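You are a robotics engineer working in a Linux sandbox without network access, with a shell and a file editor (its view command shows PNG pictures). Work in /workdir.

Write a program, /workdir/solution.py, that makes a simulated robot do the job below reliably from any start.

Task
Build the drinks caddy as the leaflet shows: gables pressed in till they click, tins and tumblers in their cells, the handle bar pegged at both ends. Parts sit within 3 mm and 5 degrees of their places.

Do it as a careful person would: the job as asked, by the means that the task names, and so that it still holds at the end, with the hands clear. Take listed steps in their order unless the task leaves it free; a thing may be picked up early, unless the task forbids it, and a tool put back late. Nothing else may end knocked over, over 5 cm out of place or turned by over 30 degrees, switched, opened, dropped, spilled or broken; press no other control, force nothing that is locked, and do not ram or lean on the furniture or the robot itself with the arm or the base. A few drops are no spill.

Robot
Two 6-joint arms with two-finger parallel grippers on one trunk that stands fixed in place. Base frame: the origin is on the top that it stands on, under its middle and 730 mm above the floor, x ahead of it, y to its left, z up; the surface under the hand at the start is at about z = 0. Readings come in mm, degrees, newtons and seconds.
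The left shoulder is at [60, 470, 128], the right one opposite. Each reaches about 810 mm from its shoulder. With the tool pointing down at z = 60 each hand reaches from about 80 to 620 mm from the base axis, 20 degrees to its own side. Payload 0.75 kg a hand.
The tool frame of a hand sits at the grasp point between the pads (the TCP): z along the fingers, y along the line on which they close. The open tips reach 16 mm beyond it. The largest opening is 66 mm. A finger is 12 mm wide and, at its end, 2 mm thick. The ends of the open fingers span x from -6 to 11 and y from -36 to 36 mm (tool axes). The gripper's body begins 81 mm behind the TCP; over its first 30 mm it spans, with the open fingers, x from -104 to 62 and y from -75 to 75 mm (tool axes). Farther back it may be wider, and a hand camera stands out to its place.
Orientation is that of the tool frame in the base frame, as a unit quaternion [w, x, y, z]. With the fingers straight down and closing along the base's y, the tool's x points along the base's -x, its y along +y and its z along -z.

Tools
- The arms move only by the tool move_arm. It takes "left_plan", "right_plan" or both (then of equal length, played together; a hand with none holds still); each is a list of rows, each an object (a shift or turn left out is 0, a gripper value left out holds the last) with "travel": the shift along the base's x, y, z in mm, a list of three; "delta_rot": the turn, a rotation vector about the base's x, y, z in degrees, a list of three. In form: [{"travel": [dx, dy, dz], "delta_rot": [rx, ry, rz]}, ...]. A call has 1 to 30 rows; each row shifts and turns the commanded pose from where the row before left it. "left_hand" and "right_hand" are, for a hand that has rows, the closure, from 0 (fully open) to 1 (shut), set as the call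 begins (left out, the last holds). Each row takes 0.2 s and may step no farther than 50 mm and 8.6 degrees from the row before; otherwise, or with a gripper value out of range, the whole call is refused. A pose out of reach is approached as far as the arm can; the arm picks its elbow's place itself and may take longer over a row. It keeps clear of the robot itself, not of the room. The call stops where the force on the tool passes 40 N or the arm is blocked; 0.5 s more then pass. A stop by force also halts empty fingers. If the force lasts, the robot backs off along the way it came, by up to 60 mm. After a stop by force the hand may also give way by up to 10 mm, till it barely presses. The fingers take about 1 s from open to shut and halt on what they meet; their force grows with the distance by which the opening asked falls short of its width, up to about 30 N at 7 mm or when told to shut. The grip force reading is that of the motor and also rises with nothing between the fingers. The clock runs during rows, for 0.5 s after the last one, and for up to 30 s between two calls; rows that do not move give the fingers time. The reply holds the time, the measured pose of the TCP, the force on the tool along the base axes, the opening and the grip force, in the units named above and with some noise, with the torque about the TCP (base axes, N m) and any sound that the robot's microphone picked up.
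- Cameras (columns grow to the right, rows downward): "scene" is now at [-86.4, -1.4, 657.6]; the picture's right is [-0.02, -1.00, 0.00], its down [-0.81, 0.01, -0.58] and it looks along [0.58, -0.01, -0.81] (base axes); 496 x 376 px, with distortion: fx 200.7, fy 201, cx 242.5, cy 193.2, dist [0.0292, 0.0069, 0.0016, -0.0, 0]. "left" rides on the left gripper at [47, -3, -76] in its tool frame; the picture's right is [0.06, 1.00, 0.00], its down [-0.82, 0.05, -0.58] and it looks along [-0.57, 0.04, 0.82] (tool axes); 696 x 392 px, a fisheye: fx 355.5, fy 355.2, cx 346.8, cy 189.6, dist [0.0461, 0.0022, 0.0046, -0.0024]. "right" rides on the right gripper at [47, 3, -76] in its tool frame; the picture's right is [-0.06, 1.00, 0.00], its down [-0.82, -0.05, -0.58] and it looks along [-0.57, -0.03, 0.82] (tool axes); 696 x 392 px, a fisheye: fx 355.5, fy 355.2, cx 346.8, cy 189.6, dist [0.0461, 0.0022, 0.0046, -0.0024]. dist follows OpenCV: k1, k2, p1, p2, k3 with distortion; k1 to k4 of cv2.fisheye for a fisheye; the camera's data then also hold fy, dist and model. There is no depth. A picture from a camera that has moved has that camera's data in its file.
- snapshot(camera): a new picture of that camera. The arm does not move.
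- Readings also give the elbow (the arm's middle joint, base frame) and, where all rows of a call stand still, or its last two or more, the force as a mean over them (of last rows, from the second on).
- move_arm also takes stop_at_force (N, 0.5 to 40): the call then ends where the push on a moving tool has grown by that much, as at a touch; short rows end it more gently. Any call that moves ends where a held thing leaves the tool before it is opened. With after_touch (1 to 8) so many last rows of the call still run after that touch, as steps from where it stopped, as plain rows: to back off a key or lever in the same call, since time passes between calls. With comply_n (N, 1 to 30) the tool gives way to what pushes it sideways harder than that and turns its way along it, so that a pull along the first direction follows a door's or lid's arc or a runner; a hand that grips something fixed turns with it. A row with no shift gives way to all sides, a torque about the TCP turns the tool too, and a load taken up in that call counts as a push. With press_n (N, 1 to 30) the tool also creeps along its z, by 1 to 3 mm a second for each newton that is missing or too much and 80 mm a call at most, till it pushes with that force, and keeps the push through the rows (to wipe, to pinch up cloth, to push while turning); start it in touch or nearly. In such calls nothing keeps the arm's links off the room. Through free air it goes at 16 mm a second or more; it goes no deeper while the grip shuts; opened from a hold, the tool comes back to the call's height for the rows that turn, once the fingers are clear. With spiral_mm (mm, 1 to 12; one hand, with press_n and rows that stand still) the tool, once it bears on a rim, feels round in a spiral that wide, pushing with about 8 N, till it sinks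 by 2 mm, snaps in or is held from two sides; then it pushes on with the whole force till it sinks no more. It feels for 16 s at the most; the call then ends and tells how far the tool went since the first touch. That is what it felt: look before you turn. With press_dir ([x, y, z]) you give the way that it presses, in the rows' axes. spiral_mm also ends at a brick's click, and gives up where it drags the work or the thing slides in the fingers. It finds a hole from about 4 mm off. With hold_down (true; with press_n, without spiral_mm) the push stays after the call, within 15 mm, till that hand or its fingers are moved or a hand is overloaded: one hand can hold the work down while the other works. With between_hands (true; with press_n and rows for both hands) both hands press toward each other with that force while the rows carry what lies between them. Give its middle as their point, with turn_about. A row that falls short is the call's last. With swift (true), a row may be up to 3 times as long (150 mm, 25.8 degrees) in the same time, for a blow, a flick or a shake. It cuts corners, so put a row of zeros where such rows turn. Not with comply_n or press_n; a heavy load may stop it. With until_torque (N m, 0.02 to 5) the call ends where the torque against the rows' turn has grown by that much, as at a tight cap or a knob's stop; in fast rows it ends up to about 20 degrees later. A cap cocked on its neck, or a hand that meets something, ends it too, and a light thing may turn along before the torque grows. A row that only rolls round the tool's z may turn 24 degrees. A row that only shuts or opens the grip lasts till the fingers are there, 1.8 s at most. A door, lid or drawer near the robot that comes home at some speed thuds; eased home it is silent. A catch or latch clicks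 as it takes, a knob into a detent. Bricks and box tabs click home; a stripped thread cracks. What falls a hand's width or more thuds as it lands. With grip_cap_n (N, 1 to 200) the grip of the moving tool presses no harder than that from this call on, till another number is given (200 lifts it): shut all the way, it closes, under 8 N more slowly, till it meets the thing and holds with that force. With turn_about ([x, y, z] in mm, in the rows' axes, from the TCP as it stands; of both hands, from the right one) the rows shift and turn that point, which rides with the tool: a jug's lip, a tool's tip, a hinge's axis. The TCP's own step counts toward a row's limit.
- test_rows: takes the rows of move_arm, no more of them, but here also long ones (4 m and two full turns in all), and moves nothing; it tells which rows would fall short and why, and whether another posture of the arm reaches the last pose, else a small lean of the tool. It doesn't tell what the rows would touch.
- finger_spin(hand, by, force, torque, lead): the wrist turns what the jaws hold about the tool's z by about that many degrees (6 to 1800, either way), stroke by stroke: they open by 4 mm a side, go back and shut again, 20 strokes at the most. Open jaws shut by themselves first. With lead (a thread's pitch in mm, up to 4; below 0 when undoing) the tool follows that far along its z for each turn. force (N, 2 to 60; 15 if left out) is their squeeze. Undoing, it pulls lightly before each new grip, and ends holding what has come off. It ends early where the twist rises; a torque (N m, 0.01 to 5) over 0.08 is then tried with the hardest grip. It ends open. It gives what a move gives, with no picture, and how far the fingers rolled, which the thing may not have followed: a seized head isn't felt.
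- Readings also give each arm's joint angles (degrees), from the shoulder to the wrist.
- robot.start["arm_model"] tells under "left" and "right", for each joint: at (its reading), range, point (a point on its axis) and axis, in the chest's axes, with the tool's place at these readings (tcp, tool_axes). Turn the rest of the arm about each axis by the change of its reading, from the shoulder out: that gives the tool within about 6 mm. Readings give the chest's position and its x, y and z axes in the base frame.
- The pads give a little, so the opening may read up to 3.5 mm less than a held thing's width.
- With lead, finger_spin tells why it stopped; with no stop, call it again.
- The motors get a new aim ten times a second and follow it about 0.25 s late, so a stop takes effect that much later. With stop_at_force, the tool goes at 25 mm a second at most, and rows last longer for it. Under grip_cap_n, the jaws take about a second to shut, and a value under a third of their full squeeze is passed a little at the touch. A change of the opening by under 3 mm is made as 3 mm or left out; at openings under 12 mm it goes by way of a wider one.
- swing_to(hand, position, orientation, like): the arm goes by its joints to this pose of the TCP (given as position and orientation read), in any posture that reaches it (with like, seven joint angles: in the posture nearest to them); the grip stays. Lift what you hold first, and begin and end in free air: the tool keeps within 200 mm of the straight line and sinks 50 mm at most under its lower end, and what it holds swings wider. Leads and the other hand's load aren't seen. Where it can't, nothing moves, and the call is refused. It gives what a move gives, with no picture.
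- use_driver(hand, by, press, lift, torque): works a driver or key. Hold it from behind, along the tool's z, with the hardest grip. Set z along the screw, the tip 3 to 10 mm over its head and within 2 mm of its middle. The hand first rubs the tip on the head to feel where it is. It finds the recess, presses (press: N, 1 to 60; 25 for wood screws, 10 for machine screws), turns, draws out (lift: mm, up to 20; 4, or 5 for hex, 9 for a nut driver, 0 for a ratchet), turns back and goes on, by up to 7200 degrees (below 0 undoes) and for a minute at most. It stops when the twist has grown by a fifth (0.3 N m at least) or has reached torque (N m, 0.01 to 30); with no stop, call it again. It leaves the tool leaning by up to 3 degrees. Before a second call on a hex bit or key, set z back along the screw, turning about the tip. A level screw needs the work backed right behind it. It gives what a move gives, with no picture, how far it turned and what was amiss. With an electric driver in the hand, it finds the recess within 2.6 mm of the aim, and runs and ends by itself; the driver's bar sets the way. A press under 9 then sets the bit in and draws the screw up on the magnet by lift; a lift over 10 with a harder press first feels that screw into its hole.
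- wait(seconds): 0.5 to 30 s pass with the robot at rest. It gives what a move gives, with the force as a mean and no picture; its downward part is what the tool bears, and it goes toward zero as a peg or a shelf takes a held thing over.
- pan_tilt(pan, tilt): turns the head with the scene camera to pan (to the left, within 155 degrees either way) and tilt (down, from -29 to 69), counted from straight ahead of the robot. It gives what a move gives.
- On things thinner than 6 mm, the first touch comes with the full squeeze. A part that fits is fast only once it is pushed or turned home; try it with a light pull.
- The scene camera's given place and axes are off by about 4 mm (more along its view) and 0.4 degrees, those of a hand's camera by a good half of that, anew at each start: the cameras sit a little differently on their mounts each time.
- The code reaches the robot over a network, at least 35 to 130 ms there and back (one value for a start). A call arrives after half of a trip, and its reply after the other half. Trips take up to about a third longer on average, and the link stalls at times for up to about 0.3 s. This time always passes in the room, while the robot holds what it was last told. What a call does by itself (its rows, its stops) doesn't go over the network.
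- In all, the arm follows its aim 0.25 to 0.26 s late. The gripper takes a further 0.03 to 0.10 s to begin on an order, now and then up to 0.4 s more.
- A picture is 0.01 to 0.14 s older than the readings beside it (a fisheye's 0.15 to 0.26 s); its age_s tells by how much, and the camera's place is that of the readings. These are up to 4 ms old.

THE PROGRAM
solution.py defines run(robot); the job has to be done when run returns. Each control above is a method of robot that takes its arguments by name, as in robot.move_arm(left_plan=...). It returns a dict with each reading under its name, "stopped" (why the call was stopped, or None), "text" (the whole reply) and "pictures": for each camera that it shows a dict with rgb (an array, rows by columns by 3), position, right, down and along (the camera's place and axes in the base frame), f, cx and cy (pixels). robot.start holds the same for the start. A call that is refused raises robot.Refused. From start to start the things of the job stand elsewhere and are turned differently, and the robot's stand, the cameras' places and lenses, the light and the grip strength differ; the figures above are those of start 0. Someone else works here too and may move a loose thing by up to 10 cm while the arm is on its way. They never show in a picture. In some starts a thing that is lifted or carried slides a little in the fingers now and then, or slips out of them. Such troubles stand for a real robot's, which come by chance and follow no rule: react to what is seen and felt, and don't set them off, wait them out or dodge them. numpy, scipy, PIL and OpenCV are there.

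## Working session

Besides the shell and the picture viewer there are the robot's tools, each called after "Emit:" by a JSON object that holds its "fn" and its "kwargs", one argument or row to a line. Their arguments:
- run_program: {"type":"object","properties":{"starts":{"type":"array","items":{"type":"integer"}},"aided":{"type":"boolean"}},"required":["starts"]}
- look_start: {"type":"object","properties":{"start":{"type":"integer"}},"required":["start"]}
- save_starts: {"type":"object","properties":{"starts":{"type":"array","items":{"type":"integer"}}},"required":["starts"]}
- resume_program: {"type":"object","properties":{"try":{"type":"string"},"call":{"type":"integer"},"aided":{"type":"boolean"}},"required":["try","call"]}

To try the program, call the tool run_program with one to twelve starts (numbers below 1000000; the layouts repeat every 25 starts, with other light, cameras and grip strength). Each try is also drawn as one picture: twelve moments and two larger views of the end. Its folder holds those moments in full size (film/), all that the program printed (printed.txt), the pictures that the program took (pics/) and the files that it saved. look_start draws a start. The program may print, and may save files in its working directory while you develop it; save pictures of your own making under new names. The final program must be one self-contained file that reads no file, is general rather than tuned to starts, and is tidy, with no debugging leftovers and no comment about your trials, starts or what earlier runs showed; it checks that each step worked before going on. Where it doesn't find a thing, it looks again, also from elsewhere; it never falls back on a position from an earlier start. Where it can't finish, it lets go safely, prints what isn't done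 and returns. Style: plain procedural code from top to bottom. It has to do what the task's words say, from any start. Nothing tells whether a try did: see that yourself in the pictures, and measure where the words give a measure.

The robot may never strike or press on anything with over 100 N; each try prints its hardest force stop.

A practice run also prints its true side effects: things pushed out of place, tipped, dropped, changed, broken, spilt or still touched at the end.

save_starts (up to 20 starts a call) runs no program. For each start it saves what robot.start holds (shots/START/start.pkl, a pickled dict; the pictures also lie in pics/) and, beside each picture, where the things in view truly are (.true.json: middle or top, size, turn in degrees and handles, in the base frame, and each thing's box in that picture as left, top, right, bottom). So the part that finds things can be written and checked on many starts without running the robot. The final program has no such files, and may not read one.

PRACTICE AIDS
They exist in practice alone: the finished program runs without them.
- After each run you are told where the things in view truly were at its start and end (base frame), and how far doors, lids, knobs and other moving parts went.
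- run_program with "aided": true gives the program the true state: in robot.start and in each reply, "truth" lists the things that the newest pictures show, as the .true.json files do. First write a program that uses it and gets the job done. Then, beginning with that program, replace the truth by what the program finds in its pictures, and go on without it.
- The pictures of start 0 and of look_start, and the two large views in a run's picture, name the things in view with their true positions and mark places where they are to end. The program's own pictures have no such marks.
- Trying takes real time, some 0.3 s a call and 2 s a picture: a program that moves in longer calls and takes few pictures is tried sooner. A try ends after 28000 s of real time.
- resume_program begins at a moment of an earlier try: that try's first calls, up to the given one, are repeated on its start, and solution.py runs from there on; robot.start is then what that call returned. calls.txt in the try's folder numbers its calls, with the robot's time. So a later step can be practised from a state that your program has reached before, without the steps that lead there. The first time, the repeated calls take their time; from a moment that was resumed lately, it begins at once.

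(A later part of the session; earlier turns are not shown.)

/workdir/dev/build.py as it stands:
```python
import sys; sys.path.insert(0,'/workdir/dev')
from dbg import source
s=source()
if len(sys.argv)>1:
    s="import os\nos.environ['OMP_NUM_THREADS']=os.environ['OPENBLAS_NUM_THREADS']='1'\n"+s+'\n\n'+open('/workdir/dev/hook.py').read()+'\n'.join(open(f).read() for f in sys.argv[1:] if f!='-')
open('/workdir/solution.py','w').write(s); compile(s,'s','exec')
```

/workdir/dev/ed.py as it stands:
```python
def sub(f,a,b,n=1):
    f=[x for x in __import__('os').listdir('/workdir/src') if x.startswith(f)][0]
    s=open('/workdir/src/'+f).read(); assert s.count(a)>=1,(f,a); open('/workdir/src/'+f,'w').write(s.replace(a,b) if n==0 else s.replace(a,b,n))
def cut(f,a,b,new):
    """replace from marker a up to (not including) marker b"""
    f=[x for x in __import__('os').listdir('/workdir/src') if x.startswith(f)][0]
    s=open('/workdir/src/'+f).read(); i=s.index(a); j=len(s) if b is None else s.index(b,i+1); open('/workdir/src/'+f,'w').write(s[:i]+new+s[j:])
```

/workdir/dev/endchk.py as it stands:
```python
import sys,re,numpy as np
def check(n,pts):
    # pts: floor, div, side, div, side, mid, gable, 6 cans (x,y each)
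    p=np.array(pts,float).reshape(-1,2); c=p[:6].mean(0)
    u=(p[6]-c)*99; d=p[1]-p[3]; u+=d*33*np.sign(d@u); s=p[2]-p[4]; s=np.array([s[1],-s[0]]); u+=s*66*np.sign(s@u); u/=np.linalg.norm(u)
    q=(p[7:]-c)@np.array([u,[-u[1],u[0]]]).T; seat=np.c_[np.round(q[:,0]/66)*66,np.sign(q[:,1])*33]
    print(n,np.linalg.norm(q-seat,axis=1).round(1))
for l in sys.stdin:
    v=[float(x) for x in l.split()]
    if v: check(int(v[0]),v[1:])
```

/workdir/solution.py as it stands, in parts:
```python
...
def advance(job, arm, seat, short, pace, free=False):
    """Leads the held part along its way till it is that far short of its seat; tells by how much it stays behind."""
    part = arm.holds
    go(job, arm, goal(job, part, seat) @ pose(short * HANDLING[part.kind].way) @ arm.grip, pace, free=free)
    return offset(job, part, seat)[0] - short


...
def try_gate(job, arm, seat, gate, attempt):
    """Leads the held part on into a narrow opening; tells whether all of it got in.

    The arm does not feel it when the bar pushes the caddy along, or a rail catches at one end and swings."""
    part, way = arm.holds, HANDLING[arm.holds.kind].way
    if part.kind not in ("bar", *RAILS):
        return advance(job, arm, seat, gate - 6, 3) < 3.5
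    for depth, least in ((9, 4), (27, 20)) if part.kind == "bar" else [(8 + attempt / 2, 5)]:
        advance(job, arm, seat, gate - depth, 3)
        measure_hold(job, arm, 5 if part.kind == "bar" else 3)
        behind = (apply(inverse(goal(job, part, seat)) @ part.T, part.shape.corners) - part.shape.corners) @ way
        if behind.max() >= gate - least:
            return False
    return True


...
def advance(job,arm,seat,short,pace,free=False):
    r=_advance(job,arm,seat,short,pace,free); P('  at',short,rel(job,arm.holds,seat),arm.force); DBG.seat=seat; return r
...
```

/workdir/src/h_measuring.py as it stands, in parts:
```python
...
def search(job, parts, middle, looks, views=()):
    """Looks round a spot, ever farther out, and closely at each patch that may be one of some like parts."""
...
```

Emit:
{"fn": "run_program", "kwargs": {
  "starts": [209,210,211,212,213,214,215,216,217,218]
}}

```text
start 209: the program ran to its end; ended at 1416 s after 756 calls; force stops 0; side effects: none; picture: runs/058_start209/film.png
truly, at the start (base frame, mm): caddy floor middle [218.0, 201.0, 6.0], turned 40.0 degrees; divider middle [255.0, 426.0, 41.0], turned -88.0 degrees; side rail middle [130.0, -86.0, 35.0], turned -88.0 degrees; handle peg middle [253.0, -27.0, 18.0], turned 155.0 degrees; divider middle [257.0, 381.0, 41.0], turned -88.0 degrees; side rail middle [175.0, -84.0, 35.0], turned -88.0 degrees; handle peg middle [323.0, -189.0, 26.0], turned 180.0 degrees; middle rail middle [220.0, -83.0, 35.0], turned -88.0 degrees; handle bar middle [403.0, 199.0, 8.0], turned -95.0 degrees; orange powder tin middle [492.0, 504.0, 44.0], turned 49.0 degrees; steel tumbler middle [484.0, 144.0, 42.0], turned 168.0 degrees; lemon powder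 tin middle [425.0, 410.0, 44.0], turned -109.0 degrees; steel tumbler middle [430.0, -127.0, 42.0], turned 178.0 degrees; berry powder tin middle [348.0, 605.0, 44.0], turned 111.0 degrees; steel tumbler middle [474.0, -236.0, 42.0], turned 127.0 degrees; gable middle [251.0, 521.0, 89.0], turned -88.0 degrees
truly, at the end (base frame, mm): caddy floor middle [195.0, 141.0, 6.0], turned -9.0 degrees; divider middle [228.0, 136.0, 32.0], turned 171.0 degrees; side rail middle [206.0, 206.0, 37.0], turned -9.0 degrees; handle peg middle [86.0, 159.0, 148.0], turned -96.0 degrees; divider middle [162.0, 146.0, 32.0], turned 171.0 degrees; side rail middle [185.0, 75.0, 37.0], turned -9.0 degrees; handle peg middle [306.0, 122.0, 148.0], turned -142.0 degrees; middle rail middle [195.0, 141.0, 37.0], turned -10.0 degrees; handle bar middle [197.0, 141.0, 140.0], turned -9.0 degrees; orange powder tin middle [135.0, 184.0, 56.0], turned -49.0 degrees; steel tumbler middle [256.0, 97.0, 54.0], turned -119.0 degrees; lemon powder tin middle [200.0, 173.0, 56.0], turned -33.0 degrees; steel tumbler middle [125.0, 118.0, 54.0], turned -139.0 degrees; berry powder tin middle [266.0, 164.0, 56.0], turned 48.0 degrees; steel tumbler middle [190.0, 108.0, 54.0], turned -133.0 degrees; gable middle [97.0, 157.0, 80.0], turned 171.0 degrees
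Trying again: the gable has slid in the fingers.
Trying again: the fingers met something on their way to the middle rail.
Trying again: the tumbler is off its place.
BUILT

start 210: the program ran to its end; ended at 1212 s after 667 calls; force stops 0; side effects: none; picture: runs/058_start210/film.png
truly, at the start (base frame, mm): caddy floor middle [261.0, 24.0, 6.0], turned -84.0 degrees; divider middle [185.0, 247.0, 41.0], turned -116.0 degrees; side rail middle [189.0, -277.0, 35.0], turned -92.0 degrees; handle peg middle [351.0, -245.0, 26.0], turned 164.0 degrees; divider middle [166.0, 206.0, 41.0], turned -116.0 degrees; side rail middle [234.0, -278.0, 35.0], turned -92.0 degrees; handle peg middle [329.0, -310.0, 40.0], turned 88.0 degrees; middle rail middle [279.0, -279.0, 35.0], turned -92.0 degrees; handle bar middle [445.0, -12.0, 8.0], turned -66.0 degrees; orange powder tin middle [429.0, 262.0, 44.0], turned 104.0 degrees; steel tumbler middle [413.0, -195.0, 42.0], turned 127.0 degrees; lemon powder tin middle [402.0, 172.0, 44.0], turned 88.0 degrees; steel tumbler middle [415.0, -294.0, 42.0], turned 135.0 degrees; berry powder tin middle [315.0, 437.0, 44.0], turned -48.0 degrees; steel tumbler middle [477.0, -384.0, 42.0], turned -150.0 degrees; gable middle [224.0, 328.0, 89.0], turned -116.0 degrees
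truly, at the end (base frame, mm): caddy floor middle [251.0, 2.0, 6.0], turned -118.0 degrees; divider middle [235.0, -27.0, 32.0], turned 62.0 degrees; side rail middle [310.0, -29.0, 37.0], turned -118.0 degrees; handle peg middle [303.0, 100.0, 148.0], turned -129.0 degrees; divider middle [266.0, 31.0, 32.0], turned 62.0 degrees; side rail middle [193.0, 33.0, 37.0], turned -118.0 degrees; handle peg middle [198.0, -96.0, 148.0], turned -136.0 degrees; middle rail middle [251.0, 2.0, 37.0], turned -118.0 degrees; handle bar middle [251.0, 2.0, 140.0], turned -118.0 degrees; orange powder tin middle [191.0, -42.0, 56.0], turned 100.0 degrees; steel tumbler middle [311.0, 45.0, 54.0], turned 121.0 degrees; lemon powder tin middle [222.0, 17.0, 56.0], turned 74.0 degrees; steel tumbler middle [249.0, -71.0, 54.0], turned 1.0 degrees; berry powder tin middle [252.0, 74.0, 56.0], turned -2.0 degrees; steel tumbler middle [280.0, -13.0, 54.0], turned -24.0 degrees; gable middle [297.0, 90.0, 80.0], turned 62.0 degrees
BUILT

start 211: the program ran to its end; ended at 1429 s after 745 calls; force stops 0; side effects: none; picture: runs/058_start211/film.png
truly, at the start (base frame, mm): caddy floor middle [178.0, -13.0, 6.0], turned -103.0 degrees; divider middle [203.0, 224.0, 41.0], turned -115.0 degrees; side rail middle [212.0, -336.0, 35.0], turned -55.0 degrees; handle peg middle [310.0, -231.0, 40.0], turned 125.0 degrees; divider middle [184.0, 184.0, 41.0], turned -115.0 degrees; side rail middle [249.0, -310.0, 35.0], turned -55.0 degrees; handle peg middle [311.0, -284.0, 33.0], turned 66.0 degrees; middle rail middle [285.0, -285.0, 35.0], turned -55.0 degrees; handle bar middle [410.0, 19.0, 8.0], turned -139.0 degrees; orange powder tin middle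 [369.0, 304.0, 44.0], turned -38.0 degrees; steel tumbler middle [450.0, -184.0, 42.0], turned -74.0 degrees; lemon powder tin middle [355.0, 196.0, 44.0], turned 105.0 degrees; steel tumbler middle [567.0, -283.0, 42.0], turned -161.0 degrees; berry powder tin middle [392.0, 438.0, 44.0], turned -14.0 degrees; steel tumbler middle [522.0, -391.0, 42.0], turned -20.0 degrees; gable middle [242.0, 306.0, 89.0], turned -115.0 degrees
truly, at the end (base frame, mm): caddy floor middle [208.0, -1.0, 6.0], turned -101.0 degrees; divider middle [214.0, 31.0, 32.0], turned -101.0 degrees; side rail middle [273.0, -13.0, 37.0], turned -101.0 degrees; handle peg middle [229.0, 108.0, 148.0], turned -121.0 degrees; divider middle [202.0, -34.0, 32.0], turned -101.0 degrees; side rail middle [143.0, 11.0, 37.0], turned -101.0 degrees; handle peg middle [188.0, -110.0, 148.0], turned 78.0 degrees; middle rail middle [208.0, -1.0, 37.0], turned -101.0 degrees; handle bar middle [208.0, -1.0, 140.0], turned -101.0 degrees; orange powder tin middle [163.0, -60.0, 56.0], turned -6.0 degrees; steel tumbler middle [241.0, -6.0, 54.0], turned -47.0 degrees; lemon powder tin middle [174.0, 5.0, 56.0], turned -25.0 degrees; steel tumbler middle [252.0, 58.0, 54.0], turned -44.0 degrees; berry powder tin middle [188.0, 69.0, 56.0], turned -32.0 degrees; steel tumbler middle [227.0, -70.0, 54.0], turned 139.0 degrees; gable middle [189.0, -99.0, 80.0], turned 79.0 degrees
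Trying again: the peg is gone from its place.
BUILT

start 212: the program ran to its end; ended at 1338 s after 724 calls; force stops 0; side effects: none; picture: runs/058_start212/film.png
truly, at the start (base frame, mm): caddy floor middle [317.0, 87.0, 6.0], turned -1.0 degrees; divider middle [267.0, 308.0, 41.0], turned -88.0 degrees; side rail middle [98.0, -161.0, 35.0], turned -92.0 degrees; handle peg middle [240.0, -78.0, 18.0], turned 89.0 degrees; divider middle [269.0, 263.0, 41.0], turned -88.0 degrees; side rail middle [143.0, -162.0, 35.0], turned -92.0 degrees; handle peg middle [393.0, -231.0, 26.0], turned 157.0 degrees; middle rail middle [188.0, -163.0, 35.0], turned -92.0 degrees; handle bar middle [488.0, 68.0, 8.0], turned 94.0 degrees; orange powder tin middle [435.0, 338.0, 44.0], turned 80.0 degrees; steel tumbler middle [344.0, -105.0, 42.0], turned 155.0 degrees; lemon powder tin middle [403.0, 251.0, 44.0], turned 112.0 degrees; steel tumbler middle [501.0, -196.0, 42.0], turned 132.0 degrees; berry powder tin middle [399.0, 568.0, 44.0], turned 47.0 degrees; steel tumbler middle [583.0, -303.0, 42.0], turned 83.0 degrees; gable middle [265.0, 398.0, 89.0], turned -88.0 degrees
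truly, at the end (base frame, mm): caddy floor middle [198.0, 79.0, 6.0], turned 79.0 degrees; divider middle [205.0, 112.0, 32.0], turned 79.0 degrees; side rail middle [263.0, 67.0, 37.0], turned -101.0 degrees; handle peg middle [220.0, 188.0, 148.0], turned 2.0 degrees; divider middle [192.0, 47.0, 32.0], turned -101.0 degrees; side rail middle [133.0, 92.0, 37.0], turned -101.0 degrees; handle peg middle [176.0, -31.0, 148.0], turned 129.0 degrees; middle rail middle [198.0, 80.0, 37.0], turned -101.0 degrees; handle bar middle [198.0, 79.0, 140.0], turned 79.0 degrees; orange powder tin middle [244.0, 136.0, 56.0], turned 155.0 degrees; steel tumbler middle [178.0, 150.0, 54.0], turned -114.0 degrees; lemon powder tin middle [231.0, 71.0, 56.0], turned -21.0 degrees; steel tumbler middle [153.0, 21.0, 54.0], turned 80.0 degrees; berry powder tin middle [217.0, 7.0, 56.0], turned 27.0 degrees; steel tumbler middle [165.0, 86.0, 54.0], turned 104.0 degrees; gable middle [217.0, 177.0, 80.0], turned -101.0 degrees
Trying again: the berry tin is off its place.
BUILT

start 213: the program ran to its end; ended at 1403 s after 774 calls; force stops 0; side effects: none; picture: runs/058_start213/film.png
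truly, at the start (base frame, mm): caddy floor middle [235.0, 75.0, 6.0], turned -107.0 degrees; divider middle [283.0, 332.0, 41.0], turned -106.0 degrees; side rail middle [128.0, -218.0, 35.0], turned -77.0 degrees; handle peg middle [269.0, -128.0, 18.0], turned -136.0 degrees; divider middle [271.0, 289.0, 41.0], turned -106.0 degrees; side rail middle [171.0, -208.0, 35.0], turned -77.0 degrees; handle peg middle [236.0, -170.0, 18.0], turned -169.0 degrees; middle rail middle [215.0, -197.0, 35.0], turned -77.0 degrees; handle bar middle [434.0, 72.0, 8.0], turned 97.0 degrees; orange powder tin middle [462.0, 380.0, 44.0], turned 166.0 degrees; steel tumbler middle [408.0, -149.0, 42.0], turned 46.0 degrees; lemon powder tin middle [466.0, 263.0, 44.0], turned 171.0 degrees; steel tumbler middle [506.0, -206.0, 42.0], turned -42.0 degrees; berry powder tin middle [404.0, 593.0, 44.0], turned -24.0 degrees; steel tumbler middle [362.0, -328.0, 42.0], turned 125.0 degrees; gable middle [309.0, 418.0, 89.0], turned -106.0 degrees
truly, at the end (base frame, mm): caddy floor middle [216.0, 62.0, 6.0], turned -117.0 degrees; divider middle [200.0, 32.0, 32.0], turned -118.0 degrees; side rail middle [274.0, 31.0, 37.0], turned -117.0 degrees; handle peg middle [267.0, 159.0, 148.0], turned -162.0 degrees; divider middle [231.0, 91.0, 32.0], turned -118.0 degrees; side rail middle [157.0, 93.0, 37.0], turned -118.0 degrees; handle peg middle [163.0, -39.0, 148.0], turned 153.0 degrees; middle rail middle [215.0, 62.0, 37.0], turned -117.0 degrees; handle bar middle [215.0, 60.0, 140.0], turned 63.0 degrees; orange powder tin middle [157.0, 17.0, 56.0], turned 48.0 degrees; steel tumbler middle [245.0, 47.0, 54.0], turned 109.0 degrees; lemon powder tin middle [187.0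, 77.0, 56.0], turned 32.0 degrees; steel tumbler middle [275.0, 105.0, 54.0], turned 64.0 degrees; berry powder tin middle [215.0, 135.0, 56.0], turned 48.0 degrees; steel tumbler middle [214.0, -12.0, 54.0], turned 4.0 degrees; gable middle [170.0, -26.0, 80.0], turned -118.0 degrees
Trying again: the orange tin is off its place.
Trying again: the berry tin slipped out of the fingers.
Trying again: the tumbler is off its place.
BUILT

start 214: the program ran to its end; ended at 1401 s after 730 calls; force stops 0; side effects: none; picture: runs/058_start214/film.png
truly, at the start (base frame, mm): caddy floor middle [239.0, 158.0, 6.0], turned -177.0 degrees; divider middle [261.0, 334.0, 41.0], turned -94.0 degrees; side rail middle [119.0, -190.0, 35.0], turned -85.0 degrees; handle peg middle [231.0, -117.0, 18.0], turned 180.0 degrees; divider middle [258.0, 289.0, 41.0], turned -94.0 degrees; side rail middle [164.0, -186.0, 35.0], turned -85.0 degrees; handle peg middle [245.0, -223.0, 40.0], turned -1.0 degrees; middle rail middle [209.0, -182.0, 35.0], turned -85.0 degrees; handle bar middle [404.0, 68.0, 8.0], turned -96.0 degrees; orange powder tin middle [528.0, 418.0, 44.0], turned 108.0 degrees; steel tumbler middle [355.0, -107.0, 42.0], turned -176.0 degrees; lemon powder tin middle [409.0, 308.0, 44.0], turned 55.0 degrees; steel tumbler middle [483.0, -109.0, 42.0], turned -164.0 degrees; berry powder tin middle [408.0, 418.0, 44.0], turned 141.0 degrees; steel tumbler middle [536.0, -326.0, 42.0], turned -49.0 degrees; gable middle [268.0, 423.0, 89.0], turned -94.0 degrees
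truly, at the end (base frame, mm): caddy floor middle [185.0, 61.0, 6.0], turned -102.0 degrees; divider middle [192.0, 94.0, 32.0], turned 78.0 degrees; side rail middle [251.0, 48.0, 37.0], turned -102.0 degrees; handle peg middle [208.0, 171.0, 148.0], turned -102.0 degrees; divider middle [179.0, 29.0, 32.0], turned -102.0 degrees; side rail middle [121.0, 75.0, 37.0], turned -102.0 degrees; handle peg middle [163.0, -47.0, 148.0], turned -130.0 degrees; middle rail middle [186.0, 61.0, 37.0], turned -102.0 degrees; handle bar middle [185.0, 62.0, 140.0], turned -102.0 degrees; orange powder tin middle [140.0, 2.0, 56.0], turned 31.0 degrees; steel tumbler middle [204.0, -9.0, 54.0], turned 35.0 degrees; lemon powder tin middle [154.0, 68.0, 56.0], turned 5.0 degrees; steel tumbler middle [231.0, 119.0, 54.0], turned -149.0 degrees; berry powder tin middle [166.0, 132.0, 56.0], turned 82.0 degrees; steel tumbler middle [219.0, 54.0, 54.0], turned 2.0 degrees; gable middle [165.0, -36.0, 80.0], turned -102.0 degrees
Trying again: the tumbler is off its place.
Trying again: the peg is gone from its place.
BUILT

start 215: the program ran to its end; ended at 1587 s after 863 calls; force stops 0; side effects: none; picture: runs/058_start215/film.png
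truly, at the start (base frame, mm): caddy floor middle [224.0, 24.0, 6.0], turned -4.0 degrees; divider middle [253.0, 247.0, 41.0], turned -110.0 degrees; side rail middle [152.0, -266.0, 35.0], turned -74.0 degrees; handle peg middle [278.0, -199.0, 40.0], turned 106.0 degrees; divider middle [237.0, 205.0, 41.0], turned -110.0 degrees; side rail middle [195.0, -254.0, 35.0], turned -74.0 degrees; handle peg middle [295.0, -257.0, 40.0], turned 106.0 degrees; middle rail middle [238.0, -242.0, 35.0], turned -74.0 degrees; handle bar middle [485.0, 25.0, 8.0], turned -86.0 degrees; orange powder tin middle [496.0, 292.0, 44.0], turned 3.0 degrees; steel tumbler middle [408.0, -73.0, 42.0], turned -168.0 degrees; lemon powder tin middle [404.0, 159.0, 44.0], turned 118.0 degrees; steel tumbler middle [434.0, -210.0, 42.0], turned -94.0 degrees; berry powder tin middle [453.0, 408.0, 44.0], turned -135.0 degrees; steel tumbler middle [566.0, -328.0, 42.0], turned -70.0 degrees; gable middle [284.0, 332.0, 89.0], turned -110.0 degrees
truly, at the end (base frame, mm): caddy floor middle [205.0, 13.0, 6.0], turned 60.0 degrees; divider middle [221.0, 41.0, 32.0], turned 60.0 degrees; side rail middle [147.0, 45.0, 37.0], turned -120.0 degrees; handle peg middle [149.0, -83.0, 148.0], turned -180.0 degrees; divider middle [188.0, -16.0, 32.0], turned -120.0 degrees; side rail middle [262.0, -20.0, 37.0], turned -120.0 degrees; handle peg middle [261.0, 109.0, 148.0], turned -169.0 degrees; middle rail middle [205.0, 13.0, 37.0], turned -120.0 degrees; handle bar middle [205.0, 13.0, 140.0], turned -120.0 degrees; orange powder tin middle [143.0, -30.0, 56.0], turned -60.0 degrees; steel tumbler middle [266.0, 55.0, 54.0], turned -82.0 degrees; lemon powder tin middle [176.0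, 29.0, 56.0], turned 72.0 degrees; steel tumbler middle [199.0, -61.0, 54.0], turned 21.0 degrees; berry powder tin middle [209.0, 87.0, 56.0], turned 27.0 degrees; steel tumbler middle [233.0, -4.0, 54.0], turned 9.0 degrees; gable middle [155.0, -74.0, 80.0], turned -120.0 degrees
Trying again: the caddy is not where it was.
Trying again: the divider has slid in the fingers.
Trying again: the divider is not where it was.
Trying again: the middle rail is not where it was.
Trying again: the berry tin is off its place.
Trying again: the tumbler is off its place.
Trying again: the peg is not where it was.
Trying again: the peg is not where it was.
Trying again: the peg has slid in the fingers.
Trying again: the peg is gone from its place.
BUILT

start 216: the program ran to its end; ended at 1241 s after 667 calls; force stops 0; side effects: none; picture: runs/058_start216/film.png
truly, at the start (base frame, mm): caddy floor middle [231.0, 72.0, 6.0], turned 178.0 degrees; divider middle [252.0, 280.0, 41.0], turned -95.0 degrees; side rail middle [114.0, -161.0, 35.0], turned -96.0 degrees; handle peg middle [271.0, -175.0, 40.0], turned 173.0 degrees; divider middle [249.0, 235.0, 41.0], turned -95.0 degrees; side rail middle [159.0, -165.0, 35.0], turned -96.0 degrees; handle peg middle [245.0, -228.0, 40.0], turned 7.0 degrees; middle rail middle [204.0, -170.0, 35.0], turned -96.0 degrees; handle bar middle [422.0, 115.0, 8.0], turned -97.0 degrees; orange powder tin middle [490.0, 422.0, 44.0], turned 98.0 degrees; steel tumbler middle [466.0, -108.0, 42.0], turned 110.0 degrees; lemon powder tin middle [408.0, 301.0, 44.0], turned 145.0 degrees; steel tumbler middle [488.0, -226.0, 42.0], turned -73.0 degrees; berry powder tin middle [363.0, 584.0, 44.0],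 turned 66.0 degrees; steel tumbler middle [568.0, -305.0, 42.0], turned 100.0 degrees; gable middle [259.0, 370.0, 89.0], turned -95.0 degrees
truly, at the end (base frame, mm): caddy floor middle [291.0, 57.0, 6.0], turned 91.0 degrees; divider middle [292.0, 24.0, 32.0], turned 91.0 degrees; side rail middle [225.0, 56.0, 37.0], turned -89.0 degrees; handle peg middle [288.0, 168.0, 148.0], turned 137.0 degrees; divider middle [290.0, 90.0, 32.0], turned 91.0 degrees; side rail middle [357.0, 59.0, 37.0], turned -88.0 degrees; handle peg middle [294.0, -54.0, 148.0], turned 162.0 degrees; middle rail middle [291.0, 57.0, 37.0], turned -89.0 degrees; handle bar middle [291.0, 57.0, 140.0], turned -88.0 degrees; orange powder tin middle [323.0, 125.0, 56.0], turned -83.0 degrees; steel tumbler middle [256.0, 122.0, 54.0], turned 160.0 degrees; lemon powder tin middle [323.0, 58.0, 56.0], turned 9.0 degrees; steel tumbler middle [259.0, -9.0, 54.0], turned -7.0 degrees; berry powder tin middle [326.0, -8.0, 56.0], turned -134.0 degrees; steel tumbler middle [257.0, 58.0, 54.0], turned 148.0 degrees; gable middle [293.0, -42.0, 80.0], turned 91.0 degrees
BUILT

start 217: the program ran to its end; ended at 1363 s after 736 calls; force stops 0; side effects: none; picture: runs/058_start217/film.png
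truly, at the start (base frame, mm): caddy floor middle [222.0, 101.0, 6.0], turned 139.0 degrees; divider middle [264.0, 325.0, 41.0], turned -85.0 degrees; side rail middle [147.0, -211.0, 35.0], turned -89.0 degrees; handle peg middle [305.0, -149.0, 18.0], turned 96.0 degrees; divider middle [268.0, 280.0, 41.0], turned -85.0 degrees; side rail middle [192.0, -211.0, 35.0], turned -89.0 degrees; handle peg middle [324.0, -214.0, 27.0], turned -78.0 degrees; middle rail middle [237.0, -210.0, 35.0], turned -89.0 degrees; handle bar middle [459.0, 119.0, 8.0], turned -80.0 degrees; orange powder tin middle [417.0, 399.0, 44.0], turned 119.0 degrees; steel tumbler middle [414.0, -102.0, 42.0], turned 115.0 degrees; lemon powder tin middle [426.0, 300.0, 44.0], turned 146.0 degrees; steel tumbler middle [373.0, -210.0, 42.0], turned 102.0 degrees; berry powder tin middle [378.0, 561.0, 44.0], turned -34.0 degrees; steel tumbler middle [546.0, -178.0, 42.0], turned -109.0 degrees; gable middle [256.0, 415.0, 89.0], turned -85.0 degrees
truly, at the end (base frame, mm): caddy floor middle [211.0, 40.0, 6.0], turned 73.0 degrees; divider middle [201.0, 8.0, 32.0], turned -107.0 degrees; side rail middle [148.0, 59.0, 37.0], turned -107.0 degrees; handle peg middle [245.0, 146.0, 148.0], turned -115.0 degrees; divider middle [221.0, 71.0, 32.0], turned -107.0 degrees; side rail middle [274.0, 20.0, 37.0], turned -107.0 degrees; handle peg middle [179.0, -66.0, 148.0], turned -77.0 degrees; middle rail middle [211.0, 40.0, 37.0], turned -108.0 degrees; handle bar middle [212.0, 40.0, 140.0], turned -107.0 degrees; orange powder tin middle [160.0, -13.0, 56.0], turned 116.0 degrees; steel tumbler middle [244.0, 30.0, 54.0], turned 137.0 degrees; lemon powder tin middle [180.0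, 49.0, 56.0], turned 96.0 degrees; steel tumbler middle [223.0, -32.0, 54.0], turned -34.0 degrees; berry powder tin middle [198.0, 113.0, 56.0], turned -68.0 degrees; steel tumbler middle [263.0, 93.0, 54.0], turned -58.0 degrees; gable middle [241.0, 135.0, 80.0], turned -107.0 degrees
Trying again: the lemon tin slipped out of the fingers.
Trying again: the peg has turned in the fingers.
BUILT

start 218: the program ran to its end; ended at 1386 s after 781 calls; force stops 0; side effects: none; picture: runs/058_start218/film.png
truly, at the start (base frame, mm): caddy floor middle [285.0, -4.0, 6.0], turned -105.0 degrees; divider middle [161.0, 245.0, 41.0], turned -82.0 degrees; side rail middle [212.0, -321.0, 35.0], turned -79.0 degrees; handle peg middle [361.0, -225.0, 26.0], turned -160.0 degrees; divider middle [168.0, 201.0, 41.0], turned -82.0 degrees; side rail middle [256.0, -312.0, 35.0], turned -79.0 degrees; handle peg middle [410.0, -381.0, 26.0], turned 9.0 degrees; middle rail middle [300.0, -304.0, 35.0], turned -79.0 degrees; handle bar middle [466.0, -4.0, 8.0], turned 71.0 degrees; orange powder tin middle [468.0, 270.0, 44.0], turned -121.0 degrees; steel tumbler middle [438.0, -212.0, 42.0], turned -10.0 degrees; lemon powder tin middle [382.0, 218.0, 44.0], turned -91.0 degrees; steel tumbler middle [573.0, -303.0, 42.0], turned -16.0 degrees; berry powder tin middle [318.0, 341.0, 44.0], turned 46.0 degrees; steel tumbler middle [595.0, -401.0, 42.0], turned -132.0 degrees; gable middle [148.0, 334.0, 89.0], turned -82.0 degrees
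truly, at the end (base frame, mm): caddy floor middle [215.0, -22.0, 6.0], turned -128.0 degrees; divider middle [195.0, -48.0, 32.0], turned 51.0 degrees; side rail middle [267.0, -63.0, 37.0], turned -128.0 degrees; handle peg middle [145.0, -109.0, 148.0], turned -174.0 degrees; divider middle [236.0, 4.0, 32.0], turned 51.0 degrees; side rail middle [163.0, 19.0, 37.0], turned -129.0 degrees; handle peg middle [284.0, 64.0, 148.0], turned 114.0 degrees; middle rail middle [216.0, -22.0, 37.0], turned -128.0 degrees; handle bar middle [215.0, -22.0, 140.0], turned 51.0 degrees; orange powder tin middle [150.0, -54.0, 56.0], turned 175.0 degrees; steel tumbler middle [241.0, -42.0, 54.0], turned 115.0 degrees; lemon powder tin middle [189.0, -1.0, 56.0], turned -109.0 degrees; steel tumbler middle [201.0, -93.0, 54.0], turned 163.0 degrees; berry powder tin middle [229.0, 50.0, 56.0], turned -90.0 degrees; steel tumbler middle [282.0, 9.0, 54.0], turned -81.0 degrees; gable middle [153.0, -100.0, 80.0], turned 51.0 degrees
Trying again: the peg does not go home.
Trying again: the peg does not go home.
Trying again: the peg does not go home.
BUILT
```

```bash
cd /workdir && python dev/endchk.py <<'E'
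209 195 141 228 136 206 206 162 146 185 75 195 141 97 157 135 184 256 97 200 173 125 118 266 164 190 108
210 251 2 235 -27 310 -29 266 31 193 33 251 2 297 90 191 -42 311 45 222 17 249 -71 252 74 280 -13
211 208 -1 214 31 273 -13 202 -34 143 11 208 -1 189 -99 163 -60 241 -6 174 5 252 58 188 69 227 -70
212 198 79 205 112 263 67 192 47 133 92 198 80 217 177 244 136 178 150 231 71 153 21 217 7 165 86
213 216 62 200 32 274 31 231 91 157 93 215 62 170 -26 157 17 245 47 187 77 275 105 215 135 214 -12
214 185 61 192 94 251 48 179 29 121 75 186 61 165 -36 140 2 204 -9 154 68 231 119 166 132 219 54
215 205 13 221 41 147 45 188 -16 262 -20 205 13 155 -74 143 -30 266 55 176 29 199 -61 209 87 233 -4
216 291 57 292 24 225 56 290 90 357 59 291 57 293 -42 323 125 256 122 323 58 259 -9 326 -8 257 58
217 211 40 201 8 148 59 221 71 274 20 211 40 241 135 160 -13 244 30 180 49 223 -32 198 113 263 93
218 215 -22 195 -48 267 -63 236 4 163 19 216 -22 153 -100 150 -54 241 -42 189 -1 201 -93 229 50 282 9
E
grep -n "TROUBLE" runs/058_start218/log.txt | cut -c1-90; ./tl 058_start218 "TROUBLE peg" 34 40 | grep -v "fit .* measure" | cut -c1-110
```

```text
209 [0.3 1.2 0.6 0.8 1.2 0.3]
210 [1.  0.  0.4 0.9 1.9 0.4]
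211 [0.3 1.4 1.6 0.8 0.8 2.4]
212 [2.2 0.6 2.3 0.2 1.8 0.8]
213 [2.2 0.5 0.7 0.4 2.  0.1]
214 [1.5 1.1 0.6 0.5 1.1 1.2]
215 [1.7 1.4 0.  1.6 0.7 0.5]
216 [1.2 0.7 1.  0.7 0.5 1.9]
217 [0.5 1.5 0.7 1.2 1.3 0.8]
218 [1.7 0.5 0.7 1.5 1.5 0.3]
586:[693 1260] TROUBLE peg the peg does not go home ['set_in', 'bring_home']
623:[719 1291] TROUBLE peg the peg does not go home ['set_in', 'bring_home']
658:[742 1314] TROUBLE peg the peg does not go home ['set_in', 'bring_home']
[668 1217] at 28 [-0.4 0.2 28.9 0.1 -0.1 -0.1] [1.2 3 -1.9]
[669 1218] at 20 [0.2 0.4 23.4 -0 -0.4 0.3] [-0.7 1.5 7.8]
[670 1220] at 16 [2.1 0.6 22.9 0.4 -1.1 0.3] [0.3 3.7 10 ]
[671 1222] slide bar 0.4 -> 0.5 [-1.7 -8.6 0.4]
[672 1225] at -1.5 [5.6 0.9 22.2 0.7 -3.2 0.6] [3 7.2 18.6]
[674 1225] bar 0.5 -> 0.2
[674 1225] held moved [-1.8 0 -2.1 -0.4 -8 -0 ] floor [0.8 -0.6 0.3] 
[675 1232] at 5 [1 2.3 23.7 0.7 -2 0.2] [0.1 6.9 6.5]
[676 1233] at 16 [0.5 1.9 23.7 0.4 -1.1 0.2] [-2.6 -9.2 1.5]
[677 1236] slide bar 0.2 -> -1.0 [-3.7 -8.9 3.8]
[678 1238] at -1.5 [4.4 1.8 23.5 0.8 -3.1 0.5] [-0.2 1.8 15.9]
[680 1238] bar -1.0 -> -0.7
[680 1238] held moved [-0.2 0.2 -2 -0.3 -7.1 -0.3] floor [-0.7 0.9 -0.5] 
[681 1241] at 5 [3.9 0.5 24.9 0.4 -2.1 0.4] [0.8 4 13 ]
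[682 1243] at 16 [2.6 0.3 24.7 -0.1 -1.3 0.3] [1.1 -0.9 6.5]
[683 1245] slide bar -0.7 -> -0.5 [-1.1 -7.7 3.9]
[684 1248] at -1.5 [4 1.1 24.6 0.4 -3 0.2] [0.9 3.8 16.6]
[686 1248] bar -0.5 -> -0.6
[686 1248] held moved [2 -0 -2.4 0.1 -4.1 0.1] floor [-0.5 1.4 -0.2] 
[687 1251] at 5 [2.4 -0 26 0.2 -2.1 0.4] [0.3 0.5 12.8]
[688 1253] at 16 [2 -0.4 25.5 0 -1.3 0.2] [-0.9 -3.4 6 ]
[689 1255] slide bar -0.6 -> -1.7 [-0.3 -6.7 3.4]
[690 1258] at -1.5 [0.4 1.3 8.6 0.2 -1 0.4] [0.4 -2.2 8.8]
[692 1258] bar -1.7 -> 1.8
[692 1258] held moved [-0.2 0 -1.4 -0.2 -5.6 -0.2] floor [-0.7 1.3 0.2] 
[693 1260] at 5 [0.5 0.2 9.8 0.1 -0.5 0.2] [1.8 4 9.3]
[693 1260] TROUBLE peg the peg does not go home [set_in, bring_home]
[693 1260] ==== peg
[697 1264] bar 1.8 -> 1.8
[697 1264] held moved [-0.2 0 -0.2 -0.1 -1.5 -0 ] floor [-0.1 -0.5 0.3] 
```

```bash
cd /workdir && ./lf 058_start218 658 760 100 "fit |held moved" | grep -v "^[0-9]* bar " | cut -c1-80 | head -62
```

```text
659 at 30.5 [-0.3 -0.4 30.5 -0.2 -0.1 0.1] [ -2.4 -10.6 -3.6]
660 at 28 [ 0. -0.5 28.6 0.1 0.1 -0.4] [-0.7 0. 3.2]
661 at 20 [ 2. -0.1 24.9 -0.2 -0.7 0.1] [0.6 5.1 9.9]
662 at 34 [ 0.3 -1.1 33.9 -0.3 0. -0. ] [ 1.6 5.9 -2.1]
665 at 30.5 [ 0.3 -1.2 30.1 -0.3 -0. -0.1] [ 3.6 13.1 1.9]
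666 at 28 [ 0. -1.1 29.8 -0.1 0. -0.3] [2.3 9.5 1. ]
667 at 31 [ 0.3 0.6 31.3 0.1 -0.1 0. ] [ 0.4 2.2 -5.1]
668 at 28 [-0.4 0.2 28.9 0.1 -0.1 -0.1] [ 1.2 3. -1.9]
669 at 20 [ 0.2 0.4 23.4 -0. -0.4 0.3] [-0.7 1.5 7.8]
670 at 16 [ 2.1 0.6 22.9 0.4 -1.1 0.3] [ 0.3 3.7 10. ]
671 slide bar 0.4 -> 0.5 [-1.7 -8.6 0.4]
672 at -1.5 [ 5.6 0.9 22.2 0.7 -3.2 0.6] [ 3. 7.2 18.6]
675 at 5 [ 1. 2.3 23.7 0.7 -2. 0.2] [0.1 6.9 6.5]
676 at 16 [ 0.5 1.9 23.7 0.4 -1.1 0.2] [-2.6 -9.2 1.5]
677 slide bar 0.2 -> -1.0 [-3.7 -8.9 3.8]
678 at -1.5 [ 4.4 1.8 23.5 0.8 -3.1 0.5] [-0.2 1.8 15.9]
681 at 5 [ 3.9 0.5 24.9 0.4 -2.1 0.4] [ 0.8 4. 13. ]
682 at 16 [ 2.6 0.3 24.7 -0.1 -1.3 0.3] [ 1.1 -0.9 6.5]
683 slide bar -0.7 -> -0.5 [-1.1 -7.7 3.9]
684 at -1.5 [ 4. 1.1 24.6 0.4 -3. 0.2] [ 0.9 3.8 16.6]
687 at 5 [ 2.4 -0. 26. 0.2 -2.1 0.4] [ 0.3 0.5 12.8]
688 at 16 [ 2. -0.4 25.5 0. -1.3 0.2] [-0.9 -3.4 6. ]
689 slide bar -0.6 -> -1.7 [-0.3 -6.7 3.4]
690 at -1.5 [ 0.4 1.3 8.6 0.2 -1. 0.4] [ 0.4 -2.2 8.8]
693 at 5 [ 0.5 0.2 9.8 0.1 -0.5 0.2] [1.8 4. 9.3]
693 TROUBLE peg the peg does not go home ['set_in', 'bring_home']
693 ==== peg
698 at 16 [ 0.2 0.1 10.5 0.1 0.6 0.1] [ 5.5 13.6 -3.7]
699 slide bar 1.8 -> -1.3 [ 0.2 4.3 -3.1]
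700 at -1.5 [ 0.4 0.8 14.7 -0.2 -1.8 0.5] [-1.4 -6. 16.2]
703 at 5 [ 0.4 -0.2 10.7 0.2 -0.7 -0. ] [-2.6 -9.2 3.6]
704 at -1.5 [ 0.6 0.4 12.1 0.3 -1.6 0.3] [ 1.2 1.3 14.1]
707 at 5 [ 0.3 0.2 12. 0.5 -1. -0. ] [-1.7 -6.9 5. ]
708 at 16 [-0.5 0.1 14.7 0.1 0.2 0.2] [-1.5 1.3 -5.6]
709 slide bar -2.3 -> -2.5 [-0.1 2.3 -3. ]
710 at -1.5 [ 0. 1.1 13.4 0.2 -1.8 0.4] [-0.3 -5.1 14.3]
713 at 5 [ 0.3 -0.2 12. 0.4 -0.9 0.2] [-0.5 -5.7 4.4]
714 at 16 [-1.1 0.8 15.2 0.2 -0.2 0.5] [-0.5 1.7 -5.6]
715 slide bar -2.3 -> -3.1 [-0.2 -5.3 0.8]
716 at -1.5 [-0.4 0.9 12.8 0.2 -1.4 0.4] [-2.5 -5.4 14.7]
719 at 5 [ 0.2 0.2 13.8 0.1 -1. 0.2] [1.3 1.3 9.6]
719 TROUBLE peg the peg does not go home ['set_in', 'bring_home']
719 ==== peg
723 at -1.5 [ 0.6 0.1 13.7 -0. -1.9 0.3] [-0.8 -1.6 15.2]
726 at 5 [ 0.1 -0.3 11.5 0.2 -0.8 0.1] [-2.2 -6.6 3.7]
727 at -1.5 [ 0.4 0.1 13.4 0. -1.9 0.3] [-0.5 0.7 12.3]
730 at 5 [ 0.3 0.3 11.8 0.3 -0.9 0.2] [-1.4 -7. 4.6]
731 at 16 [-0.6 0.5 14.8 0.3 -0.2 0.1] [ 0.7 1.8 -6.2]
732 slide bar -2.2 -> -2.3 [-2. 1.4 -4.4]
733 at -1.5 [ 0. 0.3 13.3 0.5 -1.8 0.1] [ 0.1 -1.4 12.4]
736 at 5 [-0.1 0. 10.8 0.2 -0.8 -0.1] [-3.1 -8.5 3.8]
737 at 16 [-0.9 -0.5 14.8 0.3 0.1 -0.2] [-0.9 0.8 -5.1]
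738 slide bar -2.4 -> -2.7 [-1.2 -1.8 -3.1]
739 at -1.5 [-0.4 0. 12.2 -0.2 -1.6 0.2] [-0.2 -2.3 13.3]
742 at 5 [-0.1 -0.4 13.6 0. -1. 0.2] [ 2.8 -0.8 8.7]
742 TROUBLE peg the peg does not go home ['set_in', 'bring_home']
744 let go 14.0 -> 27.0
744 ==== peg
744 plan ('left', 24) 0.6s
749 grasp peg left 16 [280.1 71.6 155.8] lean 4 tool [ 0.32 -0.46 -0.83]
754 got [ 0. 0.1 -0.2 0.1 -0. 0. ] 14.0
759 at 16 [ 0.3 -0.4 15.8 -0.1 -0.1 0. ] [-4.2 7.6 -3.4]
```

```bash
cd /workdir && python - <<'E'
import re,glob
out=[]
for f in sorted(glob.glob('runs/05[1358]_*/log.txt')):
    L=open(f).read().split('\n'); peg=False; ats=[]
    for l in L:
        if '==== ' in l: peg='==== peg' in l
        m=re.search(r'\] +at (\S+) +\[ *(\S+) +(\S+) +([-\d.]+)',l)
        if peg and m: ats.append((float(m[1]),float(m[4])))
    for i,(a,z) in enumerate(ats[:-1]):
        if a==20:
            nxt=[zz for aa,zz in ats[i+1:i+3] if aa==-1.5][:1]
            out.append((z,nxt[0] if nxt else None))
out.sort(key=lambda x:x[0]); print(len(out)); print([o for o in out if o[0]>20.9]); print(sum(o[0]<=20.9 for o in out),[o for o in out if o[0]<=20.9 and (o[1] is None or o[1]>4)])
E
```

```text
86
[(21.1, 0.0), (21.2, 0.7), (21.2, 0.9), (21.2, 0.4), (21.3, -0.3), (21.4, -0.7), (21.4, 0.4), (21.5, 0.0), (21.5, 0.4), (21.7, -0.1), (21.9, 0.0), (22.2, -0.1), (22.3, -0.5), (22.6, 0.3), (23.4, 22.2), (24.5, None), (24.9, None), (25.3, None), (25.7, None), (25.7, None), (25.9, None), (26.2, None), (27.1, None)]
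63 [(19.5, 8.9), (19.7, 11.9), (20.4, 11.1)]
```

```bash
cd /workdir && python - <<'E'
import sys; sys.path.insert(0,'dev')
from ed import *
sub('i_','''        return advance(job, arm, seat, gate - 6, 3) < 3.5''','''        return advance(job, arm, seat, gate - 6, 3) < (2.8 if part.kind == "peg" else 3.5)''')
E
python dev/lint.py; python dev/build.py; wc -l solution.py; grep -n "#" solution.py | cut -c1-150; echo; grep -n -i "open(\|pickle\|import os\|truth\|debug\|trial\|earlier run\|print(\|sleep\|^class \|lambda: " solution.py | cut -c1-140; python -m pyflakes solution.py 2>/dev/null | head; cp -r src bak/src_ctx16_c; cp solution.py bak/solution_clean_c.py
```

```text
unused ['FINGER', 'FINGERTIP', 'RIM_SECTION', 'angle']
long 
dups []
2953 solution.py
30:# ---------------------------------------------------------------- poses
108:# ---------------------------------------------------------------- the arms' geometry
172:# ---------------------------------------------------------------- shapes
173:#
174:# A shape is a union of convex pieces. It has marks along its outer edges: a point, the edge's
175:# direction and the normals of the two faces that meet there.
262:TIN = [round_piece((26.5, 4), (26.5, 88)), box(-1, 1, -1, 1, 0, 4)]  # a stub stands for the unpainted foot
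342:# ---------------------------------------------------------------- pictures
401:GLOSSY = {"steel": 0.6, "orange": 0, "yellow": 0, "purple": 0}  # their rims mirror; so much counts with any colour
449:# ---------------------------------------------------------------- fitting shapes to edges
518:        if lean(marks.body.T) > 45:  # a lying tin's labels reach its outline
645:# ---------------------------------------------------------------- searching by colour
765:# ---------------------------------------------------------------- moving
766:#
767:# Each joint rests somewhere in a band round its command: it trails by its friction and hangs by its
768:# share of the weight. The commands lead by that much, and a Kalman filter learns the amounts:
769:# sag (6), friction (6) and the error of the book-kept command (6).
971:# ---------------------------------------------------------------- keeping clear
1148:# ---------------------------------------------------------------- looking
1226:# ---------------------------------------------------------------- calibrating
1227:#
1228:# The motors read each joint with a constant error, and each arm's base and camera sit a little off
1229:# their given places. All this follows from pictures of the caddy's floor and of the fingertips, taken
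1230:# in very different postures.
1336:# ---------------------------------------------------------------- finding things
1449:# ---------------------------------------------------------------- choosing holds
1450:#
1451:# A grip is the tool's pose in a part's frame. Of each kind's sets of grips, the first is the one with
1452:# which it is set in; the others serve to pick it up where it lies awkwardly, and to hand it over.
1756:# ---------------------------------------------------------------- choosing where the caddy stands
1948:# ---------------------------------------------------------------- measuring with the hand cameras
2234:# ---------------------------------------------------------------- searching with the hand cameras
2424:# ---------------------------------------------------------------- taking and handing over
2544:# ---------------------------------------------------------------- setting in
2743:# ---------------------------------------------------------------- the job

22:class Trouble(Exception):
26:class NoWay(Trouble):
2790:            print(f"Trying again: {trouble}.")
2930:            print(f"Trying again: {trouble}.")
2949:        print("The caddy is built.")
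2952:        print(f"Giving up: {trouble}. Not done: {', '.join(left) or 'the last check'}.")
```

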